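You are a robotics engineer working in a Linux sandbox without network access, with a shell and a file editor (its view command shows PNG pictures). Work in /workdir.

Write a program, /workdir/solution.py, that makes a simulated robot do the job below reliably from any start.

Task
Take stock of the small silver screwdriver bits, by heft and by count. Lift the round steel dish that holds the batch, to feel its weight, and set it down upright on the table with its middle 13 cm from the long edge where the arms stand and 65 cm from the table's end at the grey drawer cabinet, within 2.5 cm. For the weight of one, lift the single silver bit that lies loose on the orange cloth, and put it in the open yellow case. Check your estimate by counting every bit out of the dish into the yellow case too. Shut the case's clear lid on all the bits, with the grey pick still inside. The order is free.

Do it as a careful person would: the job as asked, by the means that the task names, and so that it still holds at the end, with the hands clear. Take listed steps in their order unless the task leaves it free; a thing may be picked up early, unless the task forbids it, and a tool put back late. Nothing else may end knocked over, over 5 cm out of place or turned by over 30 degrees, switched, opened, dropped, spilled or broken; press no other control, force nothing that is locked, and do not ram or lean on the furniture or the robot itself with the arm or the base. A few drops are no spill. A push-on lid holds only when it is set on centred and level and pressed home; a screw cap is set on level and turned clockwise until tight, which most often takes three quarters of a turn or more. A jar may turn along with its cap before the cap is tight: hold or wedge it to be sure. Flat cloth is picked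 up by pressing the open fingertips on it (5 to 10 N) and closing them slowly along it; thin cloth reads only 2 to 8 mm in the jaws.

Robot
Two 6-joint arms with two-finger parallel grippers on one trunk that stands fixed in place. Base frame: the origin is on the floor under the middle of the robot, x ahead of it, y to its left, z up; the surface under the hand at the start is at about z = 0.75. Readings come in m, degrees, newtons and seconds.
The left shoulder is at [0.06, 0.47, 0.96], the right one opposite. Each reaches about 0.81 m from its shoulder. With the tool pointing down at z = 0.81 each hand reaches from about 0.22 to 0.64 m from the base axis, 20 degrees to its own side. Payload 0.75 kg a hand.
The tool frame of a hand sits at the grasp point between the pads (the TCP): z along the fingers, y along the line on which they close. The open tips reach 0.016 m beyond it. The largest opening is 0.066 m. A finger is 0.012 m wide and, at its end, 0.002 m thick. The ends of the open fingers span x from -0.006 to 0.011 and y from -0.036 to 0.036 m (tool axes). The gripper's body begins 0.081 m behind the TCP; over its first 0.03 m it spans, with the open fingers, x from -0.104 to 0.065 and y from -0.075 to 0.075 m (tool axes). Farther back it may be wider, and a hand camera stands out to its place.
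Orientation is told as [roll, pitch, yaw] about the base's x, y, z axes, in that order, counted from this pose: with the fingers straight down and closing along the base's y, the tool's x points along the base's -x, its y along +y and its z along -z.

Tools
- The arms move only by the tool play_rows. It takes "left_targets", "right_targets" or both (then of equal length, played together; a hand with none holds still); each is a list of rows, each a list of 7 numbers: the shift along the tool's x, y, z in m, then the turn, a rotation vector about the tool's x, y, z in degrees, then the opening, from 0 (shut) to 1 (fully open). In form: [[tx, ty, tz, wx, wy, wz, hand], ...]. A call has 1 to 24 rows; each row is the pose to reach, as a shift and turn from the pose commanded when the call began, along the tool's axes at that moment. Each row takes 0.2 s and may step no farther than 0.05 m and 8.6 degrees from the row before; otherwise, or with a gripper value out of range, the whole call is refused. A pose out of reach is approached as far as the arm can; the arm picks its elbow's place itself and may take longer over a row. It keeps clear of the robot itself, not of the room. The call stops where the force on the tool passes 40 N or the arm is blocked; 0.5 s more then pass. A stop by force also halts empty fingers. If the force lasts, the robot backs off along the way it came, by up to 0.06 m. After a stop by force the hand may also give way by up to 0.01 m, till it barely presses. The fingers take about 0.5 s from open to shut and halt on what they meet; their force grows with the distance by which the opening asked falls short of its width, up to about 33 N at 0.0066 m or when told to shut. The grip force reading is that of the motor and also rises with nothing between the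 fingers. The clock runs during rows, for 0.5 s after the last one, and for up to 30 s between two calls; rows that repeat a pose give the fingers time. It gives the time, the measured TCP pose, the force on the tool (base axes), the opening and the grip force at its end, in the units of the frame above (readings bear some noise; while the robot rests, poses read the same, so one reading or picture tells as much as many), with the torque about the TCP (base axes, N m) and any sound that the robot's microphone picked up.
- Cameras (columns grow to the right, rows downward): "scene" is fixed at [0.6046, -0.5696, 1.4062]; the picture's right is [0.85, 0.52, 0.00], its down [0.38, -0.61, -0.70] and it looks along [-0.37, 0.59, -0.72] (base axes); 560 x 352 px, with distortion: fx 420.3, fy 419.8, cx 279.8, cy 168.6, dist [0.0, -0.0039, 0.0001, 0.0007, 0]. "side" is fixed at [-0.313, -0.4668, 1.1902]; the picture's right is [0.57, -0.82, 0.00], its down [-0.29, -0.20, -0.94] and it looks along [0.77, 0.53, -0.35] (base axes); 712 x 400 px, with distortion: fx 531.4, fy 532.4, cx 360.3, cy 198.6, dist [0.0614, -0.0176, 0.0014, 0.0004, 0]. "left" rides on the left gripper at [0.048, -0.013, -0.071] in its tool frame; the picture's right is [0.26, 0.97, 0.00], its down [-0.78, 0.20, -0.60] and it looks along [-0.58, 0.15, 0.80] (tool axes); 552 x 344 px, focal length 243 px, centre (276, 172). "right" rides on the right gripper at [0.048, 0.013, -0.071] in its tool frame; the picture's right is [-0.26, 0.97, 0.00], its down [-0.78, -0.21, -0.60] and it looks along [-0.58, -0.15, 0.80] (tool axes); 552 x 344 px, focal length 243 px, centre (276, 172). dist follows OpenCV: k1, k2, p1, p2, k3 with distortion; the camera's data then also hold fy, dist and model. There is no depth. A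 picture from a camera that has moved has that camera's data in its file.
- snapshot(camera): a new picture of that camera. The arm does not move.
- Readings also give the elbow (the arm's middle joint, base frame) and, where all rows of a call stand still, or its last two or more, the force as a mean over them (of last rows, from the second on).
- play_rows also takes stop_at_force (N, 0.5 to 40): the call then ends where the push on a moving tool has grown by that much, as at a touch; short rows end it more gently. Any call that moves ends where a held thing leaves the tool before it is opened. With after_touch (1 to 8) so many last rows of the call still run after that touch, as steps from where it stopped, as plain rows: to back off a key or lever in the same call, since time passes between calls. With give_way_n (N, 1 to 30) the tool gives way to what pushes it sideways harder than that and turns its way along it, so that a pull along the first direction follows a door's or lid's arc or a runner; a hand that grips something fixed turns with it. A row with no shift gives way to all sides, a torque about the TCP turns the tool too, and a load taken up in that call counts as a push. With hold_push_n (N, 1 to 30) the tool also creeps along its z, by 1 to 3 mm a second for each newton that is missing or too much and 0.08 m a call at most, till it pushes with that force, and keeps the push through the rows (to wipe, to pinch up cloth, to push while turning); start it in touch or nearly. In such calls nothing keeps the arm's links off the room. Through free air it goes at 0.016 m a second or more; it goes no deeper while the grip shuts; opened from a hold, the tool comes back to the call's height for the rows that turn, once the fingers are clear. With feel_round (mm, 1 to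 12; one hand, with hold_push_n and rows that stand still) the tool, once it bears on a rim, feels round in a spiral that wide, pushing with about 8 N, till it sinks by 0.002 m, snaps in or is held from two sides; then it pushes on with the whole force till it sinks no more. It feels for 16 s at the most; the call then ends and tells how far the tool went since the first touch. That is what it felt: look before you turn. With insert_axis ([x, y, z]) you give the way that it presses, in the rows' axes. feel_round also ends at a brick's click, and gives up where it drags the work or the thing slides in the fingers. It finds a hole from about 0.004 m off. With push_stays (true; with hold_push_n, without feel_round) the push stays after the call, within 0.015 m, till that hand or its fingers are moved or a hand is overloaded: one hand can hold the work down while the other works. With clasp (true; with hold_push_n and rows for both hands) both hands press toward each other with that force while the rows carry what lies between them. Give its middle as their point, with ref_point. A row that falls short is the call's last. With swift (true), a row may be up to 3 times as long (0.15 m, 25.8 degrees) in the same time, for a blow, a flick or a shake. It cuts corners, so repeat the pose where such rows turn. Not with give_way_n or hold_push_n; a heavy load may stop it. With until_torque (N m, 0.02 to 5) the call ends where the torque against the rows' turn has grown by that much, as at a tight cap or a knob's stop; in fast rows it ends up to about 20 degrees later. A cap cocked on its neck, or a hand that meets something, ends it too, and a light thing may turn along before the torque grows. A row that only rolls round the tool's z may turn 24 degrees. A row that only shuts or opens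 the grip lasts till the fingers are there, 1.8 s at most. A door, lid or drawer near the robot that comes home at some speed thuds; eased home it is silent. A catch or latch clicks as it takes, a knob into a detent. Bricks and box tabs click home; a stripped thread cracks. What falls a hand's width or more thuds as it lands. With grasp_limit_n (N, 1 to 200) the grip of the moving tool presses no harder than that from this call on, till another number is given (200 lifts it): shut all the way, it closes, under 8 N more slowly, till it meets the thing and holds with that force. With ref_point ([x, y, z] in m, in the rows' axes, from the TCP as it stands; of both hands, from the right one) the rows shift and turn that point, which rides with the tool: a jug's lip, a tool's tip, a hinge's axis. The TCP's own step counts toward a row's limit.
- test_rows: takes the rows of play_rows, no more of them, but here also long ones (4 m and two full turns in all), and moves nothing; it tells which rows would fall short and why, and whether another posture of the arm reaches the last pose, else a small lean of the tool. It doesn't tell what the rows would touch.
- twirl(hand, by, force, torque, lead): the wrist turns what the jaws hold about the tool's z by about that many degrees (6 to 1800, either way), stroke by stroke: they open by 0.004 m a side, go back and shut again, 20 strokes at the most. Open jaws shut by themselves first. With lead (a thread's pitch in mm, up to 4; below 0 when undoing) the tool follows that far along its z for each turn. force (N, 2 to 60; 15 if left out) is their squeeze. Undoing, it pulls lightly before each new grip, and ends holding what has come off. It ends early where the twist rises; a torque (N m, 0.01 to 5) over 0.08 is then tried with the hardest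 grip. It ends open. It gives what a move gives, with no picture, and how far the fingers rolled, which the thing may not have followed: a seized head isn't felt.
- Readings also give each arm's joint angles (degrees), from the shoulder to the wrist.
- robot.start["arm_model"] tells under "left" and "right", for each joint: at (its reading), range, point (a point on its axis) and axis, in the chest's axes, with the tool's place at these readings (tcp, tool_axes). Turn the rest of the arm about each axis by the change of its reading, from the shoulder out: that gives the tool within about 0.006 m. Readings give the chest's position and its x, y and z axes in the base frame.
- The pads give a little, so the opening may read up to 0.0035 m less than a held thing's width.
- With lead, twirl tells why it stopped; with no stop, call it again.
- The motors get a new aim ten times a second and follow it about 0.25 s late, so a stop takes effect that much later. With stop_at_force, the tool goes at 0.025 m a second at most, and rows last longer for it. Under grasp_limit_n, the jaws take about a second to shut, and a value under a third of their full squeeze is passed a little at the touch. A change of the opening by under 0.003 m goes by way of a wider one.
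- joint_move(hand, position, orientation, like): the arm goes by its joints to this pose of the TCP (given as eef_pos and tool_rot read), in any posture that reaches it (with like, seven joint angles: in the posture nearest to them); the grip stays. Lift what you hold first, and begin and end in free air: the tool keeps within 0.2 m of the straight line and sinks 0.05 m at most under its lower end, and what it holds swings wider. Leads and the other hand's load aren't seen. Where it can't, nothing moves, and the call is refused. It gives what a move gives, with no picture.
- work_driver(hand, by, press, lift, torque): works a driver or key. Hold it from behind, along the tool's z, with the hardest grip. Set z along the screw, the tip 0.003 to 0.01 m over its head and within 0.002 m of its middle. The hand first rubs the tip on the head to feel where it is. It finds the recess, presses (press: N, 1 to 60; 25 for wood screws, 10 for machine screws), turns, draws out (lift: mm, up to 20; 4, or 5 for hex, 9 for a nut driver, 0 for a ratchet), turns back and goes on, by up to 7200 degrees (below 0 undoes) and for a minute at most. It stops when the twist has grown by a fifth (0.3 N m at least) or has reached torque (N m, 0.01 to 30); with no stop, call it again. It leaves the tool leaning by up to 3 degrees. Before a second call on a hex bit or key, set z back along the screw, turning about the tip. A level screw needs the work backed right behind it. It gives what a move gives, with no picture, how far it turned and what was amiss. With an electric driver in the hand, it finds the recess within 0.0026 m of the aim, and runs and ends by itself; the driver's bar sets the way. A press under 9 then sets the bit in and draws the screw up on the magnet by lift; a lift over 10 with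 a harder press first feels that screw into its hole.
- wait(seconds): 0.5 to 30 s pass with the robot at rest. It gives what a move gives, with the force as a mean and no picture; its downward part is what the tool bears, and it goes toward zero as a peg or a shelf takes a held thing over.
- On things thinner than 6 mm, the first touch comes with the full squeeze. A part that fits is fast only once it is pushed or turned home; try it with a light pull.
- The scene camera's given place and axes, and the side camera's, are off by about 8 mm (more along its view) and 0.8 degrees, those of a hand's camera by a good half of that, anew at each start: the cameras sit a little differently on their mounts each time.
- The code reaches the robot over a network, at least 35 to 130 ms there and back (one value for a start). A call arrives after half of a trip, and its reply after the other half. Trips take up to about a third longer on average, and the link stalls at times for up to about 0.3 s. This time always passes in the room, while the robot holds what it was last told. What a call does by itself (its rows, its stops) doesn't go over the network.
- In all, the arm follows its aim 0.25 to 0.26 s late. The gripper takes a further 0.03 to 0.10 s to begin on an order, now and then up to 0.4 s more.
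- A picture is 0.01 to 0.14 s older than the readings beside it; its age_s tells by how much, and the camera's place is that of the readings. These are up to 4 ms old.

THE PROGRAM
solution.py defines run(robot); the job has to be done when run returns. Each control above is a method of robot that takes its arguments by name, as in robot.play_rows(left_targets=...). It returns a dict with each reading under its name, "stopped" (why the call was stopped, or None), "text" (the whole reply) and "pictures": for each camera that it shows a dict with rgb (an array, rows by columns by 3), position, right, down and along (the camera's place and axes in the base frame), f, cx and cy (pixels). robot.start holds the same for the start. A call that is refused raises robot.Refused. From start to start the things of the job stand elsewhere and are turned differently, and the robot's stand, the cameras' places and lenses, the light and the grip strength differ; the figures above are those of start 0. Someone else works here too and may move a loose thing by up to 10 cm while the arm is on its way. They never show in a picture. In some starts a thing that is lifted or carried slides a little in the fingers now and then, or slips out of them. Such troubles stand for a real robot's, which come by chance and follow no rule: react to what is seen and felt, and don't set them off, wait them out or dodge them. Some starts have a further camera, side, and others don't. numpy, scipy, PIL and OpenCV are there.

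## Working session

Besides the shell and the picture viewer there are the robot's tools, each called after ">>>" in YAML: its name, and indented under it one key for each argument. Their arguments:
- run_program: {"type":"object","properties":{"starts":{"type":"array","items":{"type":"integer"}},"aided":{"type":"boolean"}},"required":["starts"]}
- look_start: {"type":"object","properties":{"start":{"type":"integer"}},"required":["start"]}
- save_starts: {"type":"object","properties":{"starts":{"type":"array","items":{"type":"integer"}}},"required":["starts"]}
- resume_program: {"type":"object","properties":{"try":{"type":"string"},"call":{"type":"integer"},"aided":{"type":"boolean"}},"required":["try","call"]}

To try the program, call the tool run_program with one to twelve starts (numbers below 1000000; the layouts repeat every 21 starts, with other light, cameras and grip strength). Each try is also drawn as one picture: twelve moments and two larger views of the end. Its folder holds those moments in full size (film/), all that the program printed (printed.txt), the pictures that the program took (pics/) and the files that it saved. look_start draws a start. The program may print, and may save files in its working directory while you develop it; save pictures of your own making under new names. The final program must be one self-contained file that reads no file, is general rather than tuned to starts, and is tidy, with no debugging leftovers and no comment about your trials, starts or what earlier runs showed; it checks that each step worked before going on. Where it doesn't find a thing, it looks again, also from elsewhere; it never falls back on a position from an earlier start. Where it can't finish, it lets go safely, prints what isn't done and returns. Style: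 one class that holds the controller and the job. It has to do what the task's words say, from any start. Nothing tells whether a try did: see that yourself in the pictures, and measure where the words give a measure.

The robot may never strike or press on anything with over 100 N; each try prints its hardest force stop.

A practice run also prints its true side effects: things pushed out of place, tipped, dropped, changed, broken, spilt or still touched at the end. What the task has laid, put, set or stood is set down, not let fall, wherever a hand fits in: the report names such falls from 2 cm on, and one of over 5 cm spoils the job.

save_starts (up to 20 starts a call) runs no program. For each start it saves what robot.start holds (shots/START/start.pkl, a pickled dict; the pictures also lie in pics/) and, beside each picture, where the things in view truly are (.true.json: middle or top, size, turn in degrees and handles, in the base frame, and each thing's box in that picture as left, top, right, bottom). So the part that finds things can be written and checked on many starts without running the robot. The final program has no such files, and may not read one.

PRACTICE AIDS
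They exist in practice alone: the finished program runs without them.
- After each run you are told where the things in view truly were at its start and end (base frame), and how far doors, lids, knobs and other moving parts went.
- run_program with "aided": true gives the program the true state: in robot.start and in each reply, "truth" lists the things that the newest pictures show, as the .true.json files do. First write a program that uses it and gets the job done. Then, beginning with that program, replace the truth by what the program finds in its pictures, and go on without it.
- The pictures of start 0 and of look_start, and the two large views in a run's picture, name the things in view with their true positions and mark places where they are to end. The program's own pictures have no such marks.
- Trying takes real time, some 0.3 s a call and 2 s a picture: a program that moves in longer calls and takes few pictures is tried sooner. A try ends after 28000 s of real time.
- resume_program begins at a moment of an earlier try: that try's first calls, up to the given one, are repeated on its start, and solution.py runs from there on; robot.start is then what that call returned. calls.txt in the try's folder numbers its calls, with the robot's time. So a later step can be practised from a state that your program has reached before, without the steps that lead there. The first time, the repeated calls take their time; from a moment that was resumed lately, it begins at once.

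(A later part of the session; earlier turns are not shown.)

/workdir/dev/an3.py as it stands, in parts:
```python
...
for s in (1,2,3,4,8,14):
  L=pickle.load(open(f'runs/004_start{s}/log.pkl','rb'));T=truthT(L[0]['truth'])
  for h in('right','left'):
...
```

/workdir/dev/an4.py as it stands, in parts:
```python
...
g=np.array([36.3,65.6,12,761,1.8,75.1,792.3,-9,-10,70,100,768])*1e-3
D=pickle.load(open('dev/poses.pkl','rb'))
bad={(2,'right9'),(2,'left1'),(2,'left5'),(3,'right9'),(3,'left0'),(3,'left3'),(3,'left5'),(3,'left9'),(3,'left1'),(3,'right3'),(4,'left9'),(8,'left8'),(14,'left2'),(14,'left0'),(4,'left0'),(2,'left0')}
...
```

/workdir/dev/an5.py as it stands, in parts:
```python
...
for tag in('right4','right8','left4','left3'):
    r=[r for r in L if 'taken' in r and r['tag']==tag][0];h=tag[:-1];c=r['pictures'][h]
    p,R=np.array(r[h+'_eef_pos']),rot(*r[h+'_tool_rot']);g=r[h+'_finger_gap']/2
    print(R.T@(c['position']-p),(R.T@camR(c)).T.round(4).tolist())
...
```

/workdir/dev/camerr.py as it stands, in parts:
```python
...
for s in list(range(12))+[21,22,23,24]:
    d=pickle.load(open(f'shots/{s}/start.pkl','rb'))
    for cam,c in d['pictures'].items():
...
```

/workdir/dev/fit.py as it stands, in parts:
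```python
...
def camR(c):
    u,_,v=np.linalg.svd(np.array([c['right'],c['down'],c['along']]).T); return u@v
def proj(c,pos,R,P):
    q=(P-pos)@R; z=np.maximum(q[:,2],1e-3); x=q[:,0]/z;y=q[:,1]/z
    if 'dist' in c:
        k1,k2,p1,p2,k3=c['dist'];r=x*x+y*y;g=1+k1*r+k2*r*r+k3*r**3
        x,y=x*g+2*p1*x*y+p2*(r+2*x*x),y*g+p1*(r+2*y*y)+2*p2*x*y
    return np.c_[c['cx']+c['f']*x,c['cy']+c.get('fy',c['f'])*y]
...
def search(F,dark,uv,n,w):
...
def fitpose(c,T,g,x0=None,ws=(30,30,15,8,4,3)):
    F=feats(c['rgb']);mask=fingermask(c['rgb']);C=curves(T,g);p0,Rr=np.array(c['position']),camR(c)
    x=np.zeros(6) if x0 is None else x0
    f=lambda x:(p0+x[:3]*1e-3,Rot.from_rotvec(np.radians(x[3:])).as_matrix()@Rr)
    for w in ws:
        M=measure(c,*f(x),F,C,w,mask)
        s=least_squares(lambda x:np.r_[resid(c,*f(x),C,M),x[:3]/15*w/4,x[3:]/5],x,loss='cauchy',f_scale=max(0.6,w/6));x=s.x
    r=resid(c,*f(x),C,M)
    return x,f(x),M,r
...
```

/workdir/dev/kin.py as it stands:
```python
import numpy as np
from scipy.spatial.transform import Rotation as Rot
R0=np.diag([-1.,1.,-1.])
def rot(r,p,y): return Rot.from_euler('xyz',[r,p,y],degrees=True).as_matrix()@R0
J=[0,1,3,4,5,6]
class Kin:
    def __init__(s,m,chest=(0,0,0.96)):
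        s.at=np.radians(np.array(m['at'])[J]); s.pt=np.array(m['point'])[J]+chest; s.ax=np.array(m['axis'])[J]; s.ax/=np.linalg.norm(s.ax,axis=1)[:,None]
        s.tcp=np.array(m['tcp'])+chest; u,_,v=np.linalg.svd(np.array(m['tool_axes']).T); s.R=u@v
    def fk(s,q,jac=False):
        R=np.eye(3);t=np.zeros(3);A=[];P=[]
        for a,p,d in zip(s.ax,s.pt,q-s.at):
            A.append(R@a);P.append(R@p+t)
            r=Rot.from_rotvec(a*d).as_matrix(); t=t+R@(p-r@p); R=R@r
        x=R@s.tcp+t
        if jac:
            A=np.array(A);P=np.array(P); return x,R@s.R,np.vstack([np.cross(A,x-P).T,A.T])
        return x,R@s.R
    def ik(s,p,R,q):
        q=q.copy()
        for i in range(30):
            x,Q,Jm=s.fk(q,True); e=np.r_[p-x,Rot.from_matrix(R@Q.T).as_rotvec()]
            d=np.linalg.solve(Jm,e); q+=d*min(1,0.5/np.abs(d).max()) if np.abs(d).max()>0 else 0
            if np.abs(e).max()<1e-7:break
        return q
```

View /workdir/view/a.png

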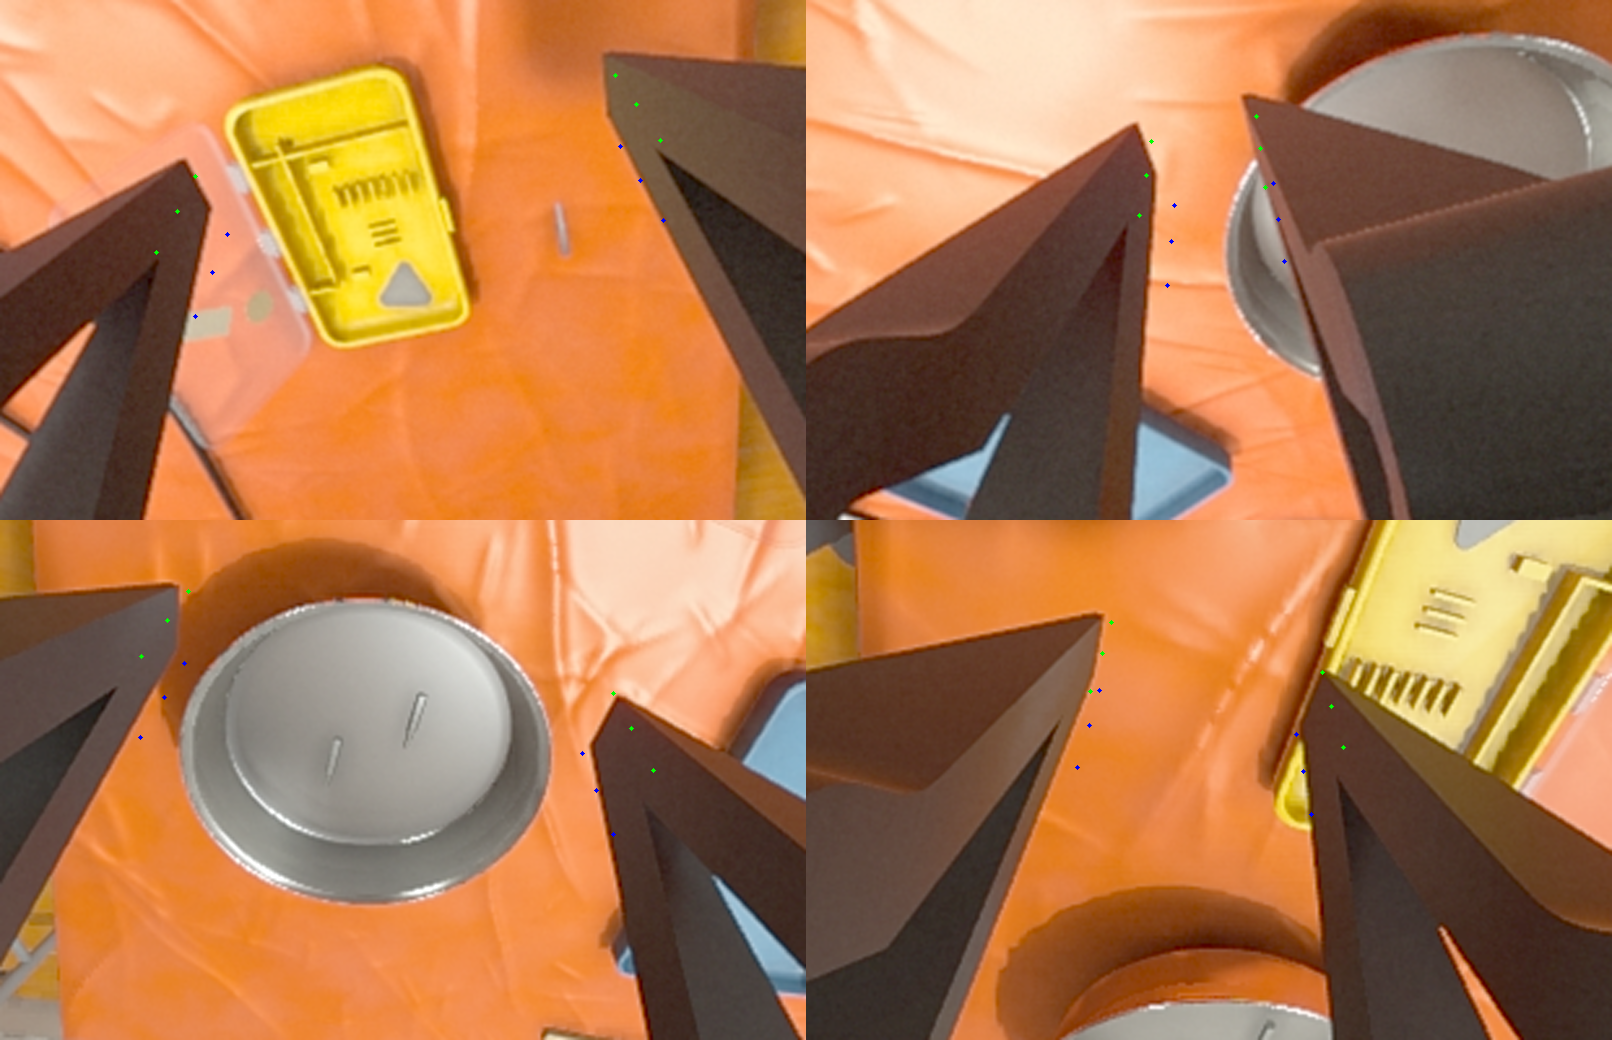

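```bash
cd /workdir; cat > dev/an6.py <<'E'
import sys;sys.path.insert(0,'dev')
from fit import *
from kin import rot
import pickle
np.set_printoptions(suppress=True,linewidth=200,precision=2,formatter={'float':lambda v:'%6.2f'%v})
V=[]
M0={}
for s in range(40):
    d=pickle.load(open(f'shots/{s}/start.pkl','rb'))
    for h in('left','right'):
        c=d['pictures'][h];p,R=np.array(d[h+'_eef_pos']),rot(*d[h+'_tool_rot'])
        M0.setdefault(h,[]).append(np.r_[R.T@(c['position']-p)*1000,(R.T@camR(c)).ravel()])
        V.append((s,h,c,0.033))
for s in(1,2,3,4,8,14):
    for r in pickle.load(open(f'runs/004_start{s}/log.pkl','rb')):
        if 'taken' in r and r['tag'][-1] in '38':
            h=r['tag'][:-1];V.append((s,h,r['pictures'][h],r[h+'_finger_gap']/2))
mount={}
for h in M0:
    m=np.mean(M0[h],0);print(h,m[:3],np.std(M0[h],0)[:3],m[3:].round(5).tolist());u,_,v=np.linalg.svd(m[3:].reshape(3,3));mount[h]=(m[:3]/1000,u@v)
def outline(G,g):
    xa,xb,kb,kx,ky,th,dy=G;P=[];Q=[]
    for sy in(-1,1):
        A=np.array([xa,sy*(g*1000+dy),16]);B=np.array([xb,sy*(g*1000+dy),16]);A2=A+[0,sy*th,0]
        inside=np.array([(xa+xb)/2,sy*(g*1000+6),-5])
        for a,b,ts in((A,B,np.linspace(.2,.8,5)),(B,B+np.array([-kb,0,-1])*30,np.linspace(.1,1,10)),(A2,A2+np.array([kx,sy*ky,-1])*22,np.linspace(.1,1,10))):
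            for t in ts:P.append(a+t*(b-a));Q.append((b-a)/np.linalg.norm(b-a))
    return np.array(P)/1000,np.array(Q)/1000
SG=np.r_[[1]*15,[-1]*10,[-1]*15,[1]*10]
def pose(h,x): return mount[h][0]+x[:3]/1000,Rot.from_rotvec(np.radians(x[3:])).as_matrix()@mount[h][1]
def meas(c,h,g,G,x,w):
    P,Q=outline(G,g);uv=proj(c,*pose(h,x),P);t=proj(c,*pose(h,x),P+Q*.1)-uv;t/=np.linalg.norm(t,axis=1)[:,None];n=np.c_[t[:,1],-t[:,0]]*SG[:,None]
    F=-gaussian_filter(c['rgb'][...,0].astype(float),.5)/200
    e,ok=search(F,np.zeros(F.shape,bool),uv,n,w);return e,n,ok
def res(c,h,g,G,x,m): return ((proj(c,*pose(h,x),outline(G,g)[0])-m[0])*m[1]).sum(1)*m[2]
G=np.array([7,-3,0.05,0.25,0.5,1,0.])
X={(s,h):np.zeros(6) for s,h,c,g in V}
pr=np.array([3,3,3,.3,.3,.3])
for it,w in enumerate((28,20,10,5,4,3)):
    ms=[meas(c,h,g,G,X[s,h],w) for s,h,c,g in V]
    keys=list(X)
    from scipy.sparse import lil_matrix
    def f(z):
        Z=dict(zip(keys,z[7:].reshape(-1,6)))
        return np.concatenate([res(c,h,g,z[:7],Z[s,h],m) for (s,h,c,g),m in zip(V,ms)]+[(z[7:].reshape(-1,6)/pr*.4).ravel()])
    S=lil_matrix((len(V)*50+len(keys)*6,7+6*len(keys)))
    for i,(s,h,c,g) in enumerate(V):
        k=keys.index((s,h));S[i*50:i*50+50,:7]=1;S[i*50:i*50+50,7+6*k:13+6*k]=1
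    for k in range(6*len(keys)):S[len(V)*50+k,7+k]=1
    o=least_squares(f,np.r_[G,np.concatenate([X[k] for k in keys])],jac_sparsity=S,loss='soft_l1',f_scale=max(.5,w/8),x_scale='jac',max_nfev=25)
    G=o.x[:7];X=dict(zip(keys,o.x[7:].reshape(-1,6)));r=o.fun[:len(V)*50].reshape(-1,50)
    print(w,G.round(3).tolist(),np.median(np.abs(r)),np.percentile(np.abs(r),95))
XX=np.array(list(X.values()));print(XX.mean(0),XX.std(0),np.abs(XX).max(0));print(np.median(r,0))
for s in(1,2,3,4,8,14):
    for h in('right','left'):print(s,h,X[s,h])
E
time python3 dev/an6.py
```

```text
left [ 48.12 -12.89 -70.38] [  0.76   0.63   0.21] [0.25579, -0.77573, -0.5769, 0.96673, 0.20534, 0.15251, 0.00015, -0.59672, 0.80245]
right [ 48.02  12.71 -70.73] [  0.44   0.34   0.17] [-0.25616, -0.77568, -0.57681, 0.96663, -0.20545, -0.15299, 0.00016, -0.59675, 0.80242]
28 [7.604, -2.601, 0.167, 0.249, 0.262, 2.023, 0.428] 0.4834218075695439 5.931119066455383
20 [7.568, -2.692, 0.167, 0.237, 0.318, 1.072, 0.561] 0.24790383057978269 3.455440118350086
10 [7.532, -3.0, 0.166, 0.235, 0.327, 0.33, 0.852] 0.20252240964450502 2.117515501177368
5 [7.613, -2.896, 0.167, 0.232, 0.335, 0.266, 0.846] 0.17104889632724296 1.6104095151416329
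4 [7.674, -2.805, 0.167, 0.233, 0.333, 0.332, 0.819] 0.15736868023778117 1.5245423338465267
3 [7.725, -2.71, 0.167, 0.233, 0.334, 0.419, 0.772] 0.15377777423840022 1.399555525204522
[ -0.01   0.12  -3.06  -0.03  -0.00   0.01] [  3.43   3.01   4.05   1.50   0.42   0.58] [  8.17   7.00  11.53   2.33   1.00   1.22]
[  0.00  -0.02  -0.01  -0.09  -0.06  -0.05  -0.00   0.03   0.00   0.03   0.03   0.06   0.03   0.06   0.06   0.02   0.02  -0.03  -0.01   0.00   0.00   0.00   0.00   0.00  -0.04   0.00  -0.02   0.00
  -0.03  -0.01  -0.05  -0.03  -0.01   0.01   0.03   0.03   0.07   0.09   0.07   0.03   0.08   0.01   0.00  -0.00  -0.03  -0.01  -0.01   0.01   0.00   0.00]
1 right [ -2.54   1.55   0.37  -1.91   0.09  -0.69]
1 left [  1.47   2.35  -1.31   0.12   0.97   0.12]
2 right [ -0.31  -2.44   0.39  -0.82   0.83  -0.81]
2 left [ -4.16   7.00  -1.18   0.39   0.07   0.19]
3 right [ -7.28  -1.73  -1.34  -1.42  -0.43  -0.18]
3 left [ -0.49   3.42  -5.15  -0.04   0.70  -0.42]
4 right [ -1.30  -0.48  -5.65  -1.23   0.59  -0.15]
4 left [ -1.05   3.54  -1.08   1.15   0.86  -0.01]
8 right [ -4.49  -1.84   0.72  -0.76   0.15  -0.08]
8 left [ -2.66   2.24  -6.54   1.57   0.12   0.63]
14 right [  4.41   0.29 -10.65  -1.46   1.00  -0.64]
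14 left [  2.75   1.39  -7.42   0.68   0.99  -0.20]
real	1m49.647s
user	1m49.371s
sys	0m0.178s
```

```bash
cd /workdir; python3 - <<'E'
import sys;sys.path.insert(0,'dev')
from fit import *
from kin import rot
import pickle
np.set_printoptions(suppress=True,linewidth=200,precision=2,formatter={'float':lambda v:'%7.2f'%v})
for s in(0,1,2,3,4,5):
    d=pickle.load(open(f'shots/{s}/start.pkl','rb'))
    for h in('left','right'):
        c=d['pictures'][h];p,R=np.array(d[h+'_eef_pos']),rot(*d[h+'_tool_rot']);m=d['arm_model'][h]
        print(s,h,R.T@(c['position']-p)*1000,(np.array(m['tcp'])+d['chest position']-p)*1000)
for s in(1,2,3):
  L=pickle.load(open(f'runs/004_start{s}/log.pkl','rb'))
  for h in('right','left'):
    A=[]
    for r in L:
        if 'taken' in r and h in r['pictures']:
            c=r['pictures'][h];p,R=np.array(r[h+'_eef_pos']),rot(*r[h+'_tool_rot']);A.append(np.r_[R.T@(c['position']-p)*1000,(R.T@camR(c))[:,2]*100])
    print(s,h,np.median(A,0),np.std(A,0))
E
sed -i 's/xa,xb,kb,kx,ky,th,dy=G/xa,xb,kb,kx,ky,kby,dy=G;th=0/; s/np.array(\[-kb,0,-1\])/np.array([-kb,sy*kby,-1])/; s/G=np.array(\[7,-3,0.05,0.25,0.5,1,0.\])/G=np.array([7.7,-2.7,0.167,0.233,0.334,0.02,0.5])/; s/for s in range(40)/for s in range(0,40)/; s/enumerate((28,20,10,5,4,3))/enumerate((28,14,5,3))/' dev/an6.py; time python3 dev/an6.py
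```

```text
0 left [  47.47  -11.96  -70.38] [  -0.10    0.00   -0.10]
0 right [  48.44   13.15  -70.75] [   0.00   -0.10   -0.20]
1 left [  48.79  -13.87  -70.20] [   0.10   -0.30   -0.00]
1 right [  47.77   12.29  -70.86] [   0.10   -0.10    0.10]
2 left [  48.09  -13.55  -70.43] [  -0.40    0.20    0.00]
2 right [  47.82   12.64  -70.65] [  -0.30    0.10    0.20]
3 left [  47.27  -13.02  -70.64] [   0.10   -0.10    0.00]
3 right [  48.10   13.14  -70.83] [   0.00    0.10   -0.00]
4 left [  47.22  -12.89  -70.41] [  -0.10    0.00    0.00]
4 right [  48.07   12.92  -70.73] [  -0.20   -0.20    0.10]
5 left [  48.14  -13.71  -70.30] [  -0.10    0.10   -0.20]
5 right [  47.52   12.66  -70.72] [   0.10    0.10   -0.20]
1 right [  48.18   12.18  -70.81  -57.69  -15.01   80.27] [   0.65    0.37    0.23    0.14    0.15    0.09]
1 left [  47.93  -13.55  -70.38  -57.50   15.25   80.38] [   0.77    0.36    0.30    0.07    0.29    0.09]
2 right [  47.80   12.33  -70.79  -57.70  -15.32   80.23] [   0.25    0.33    0.18    0.07    0.08    0.05]
2 left [  47.53  -12.99  -70.38  -57.71   15.20   80.22] [   0.46    0.67    0.47    0.08    0.16    0.05]
3 right [  47.84   12.83  -70.76  -57.72  -15.26   80.22] [   0.15    0.61    0.27    0.08    0.14    0.06]
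3 left [  47.74  -12.00  -70.57  -57.70   15.29   80.24] [   0.44    0.65    0.51    0.05    0.13    0.04]
left [ 48.12 -12.89 -70.38] [  0.76   0.63   0.21] [0.25579, -0.77573, -0.5769, 0.96673, 0.20534, 0.15251, 0.00015, -0.59672, 0.80245]
right [ 48.02  12.71 -70.73] [  0.44   0.34   0.17] [-0.25616, -0.77568, -0.57681, 0.96663, -0.20545, -0.15299, 0.00016, -0.59675, 0.80242]
28 [8.681, -1.858, 0.316, 0.173, 0.507, 0.072, -0.092] 0.3382803500309305 5.982764760268314
14 [9.014, -1.403, 0.345, 0.174, 0.518, 0.09, 0.058] 0.1734158536395681 1.4443502928274656
5 [8.964, -1.434, 0.352, 0.173, 0.521, 0.094, 0.128] 0.1373124868559346 0.5517949905921365
3 [8.976, -1.417, 0.352, 0.173, 0.521, 0.094, 0.123] 0.12540773371992678 0.48617565612776303
[  0.03   0.14  -0.71  -0.04   0.01   0.01] [  3.80   2.21   3.94   0.23   0.21   0.29] [  8.90   5.92   9.35   0.64   0.74   0.83]
[  0.03   0.02   0.03  -0.03  -0.01  -0.01   0.01  -0.00   0.01   0.05   0.01  -0.01   0.00   0.02   0.01   0.04   0.03   0.04   0.04   0.02   0.00  -0.00  -0.00   0.00   0.01   0.04   0.01   0.00
  -0.01   0.00  -0.03  -0.02  -0.02  -0.02   0.00   0.02   0.00   0.02   0.00   0.01   0.09   0.07   0.02   0.00   0.04  -0.00   0.01  -0.02   0.03   0.00]
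1 right [ -2.09   4.16   3.04  -0.39  -0.22  -0.15]
1 left [  3.43   2.28   1.59  -0.13  -0.27   0.31]
2 right [  0.97  -1.12   2.91  -0.03   0.05  -0.60]
2 left [ -3.83   5.92   0.72  -0.24   0.03   0.02]
3 right [ -7.52   0.20   0.54  -0.30  -0.10   0.17]
3 left [  0.87   3.19  -2.52  -0.33  -0.06  -0.25]
4 right [ -0.68   1.82  -3.08   0.06   0.24   0.20]
4 left [ -0.22   1.14   1.39  -0.14   0.34  -0.55]
8 right [ -3.98  -0.30   2.90   0.16  -0.08   0.20]
8 left [ -2.34  -0.25  -4.24   0.23  -0.01   0.16]
14 right [  5.99   2.81  -7.50  -0.21   0.00  -0.13]
14 left [  4.23  -0.07  -4.31  -0.16   0.03  -0.42]
real	0m56.110s
user	0m55.886s
sys	0m0.165s
```

```bash
cd /workdir; cat > dev/an7.py <<'E'
import sys;sys.path.insert(0,'dev')
from fit import *
import pickle
D=pickle.load(open('dev/poses.pkl','rb'))
def rect(c,pose,ctr,hx,hy,z,px):
    X,Y=np.meshgrid(np.arange(-hx,hx,px),np.arange(-hy,hy,px),indexing='ij')
    uv=proj(c,*pose,np.c_[X.ravel()+ctr[0],Y.ravel()+ctr[1],np.full(X.size,z)]).astype(np.float32)
    return cv2.remap(c['rgb'],uv[:,0].reshape(X.shape),uv[:,1].reshape(X.shape),cv2.INTER_CUBIC)[:,:,::-1]
rows=[];cs=[]
for s in(1,2,3,4,8,14):
    L={r['tag']:r for r in pickle.load(open(f'runs/004_start{s}/log.pkl','rb')) if 'taken' in r}
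    row=[]
    for tag in('right0','right1','right4','right5','right6','right7','right8','left4','left6'):
        d=D[s,tag];row.append(rect(L[tag]['pictures'][tag[:-1]],d['pose'],d['T']['dish'],0.064,0.064,0.766,0.0007))
    rows.append(np.hstack(row))
    for tag in('right2','right9'):
        d=D[s,tag]
        if s in(1,14):
            im=np.ascontiguousarray(rect(L[tag]['pictures'][tag[:-1]],d['pose'],d['T']['case']+[0.0018,0],0.04,0.07,0.759,0.0002))
            for k in range(-7,8):
                cv2.line(im,(350+50*k,0),(350+50*k,8),(255,255,255),1);cv2.putText(im,str(k*10),(340+50*k,20),0,.4,(255,255,255),1)
            for k in range(-4,5):
                cv2.line(im,(0,200+50*k),(8,200+50*k),(255,255,255),1);cv2.putText(im,str(k*10),(10,204+50*k),0,.4,(255,255,255),1)
            cs.append(im)
cv2.imwrite('view/a.png',np.vstack(rows));cv2.imwrite('view/b.png',np.vstack([np.hstack(cs[:2]),np.hstack(cs[2:])]))
import json
H={'cloth':[],'case':[]}
for s in range(40):
    d=pickle.load(open(f'shots/{s}/start.pkl','rb'))
    for h in('left','right'):
        hsv=cv2.cvtColor(d['pictures'][h]['rgb'].astype(np.float32)/255,cv2.COLOR_RGB2HSV)
        m=(hsv[...,1]>.4)&(hsv[...,2]>.4)&(hsv[...,0]<70);m[150:]=False;hh=hsv[...,0][m&(hsv[...,0]<38)]
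        H['cloth'].append(np.r_[np.percentile(hh,[5,50,80]),np.percentile(hsv[...,1][m],[2,50])])
        y=m&(hsv[...,0]>38)
        if y.sum()>1500:H['case'].append(np.r_[np.percentile(hsv[...,0][y],[5,50,95]),np.percentile(hsv[...,1][y],[5,50])])
for k,v in H.items():print(k,np.min(v,0).round(2),np.median(v,0).round(2),np.max(v,0).round(2))
E
python3 dev/an7.py
```

```text
cloth [10.78 15.98 17.11  0.42  0.73] [14.61 17.33 19.22  0.47  0.86] [16.56 21.18 31.01  0.63  0.92]
case [38.37 40.   42.34  0.42  0.58] [39.65 45.   47.84  0.64  0.86] [41.76 57.16 60.    0.82  1.  ]
```

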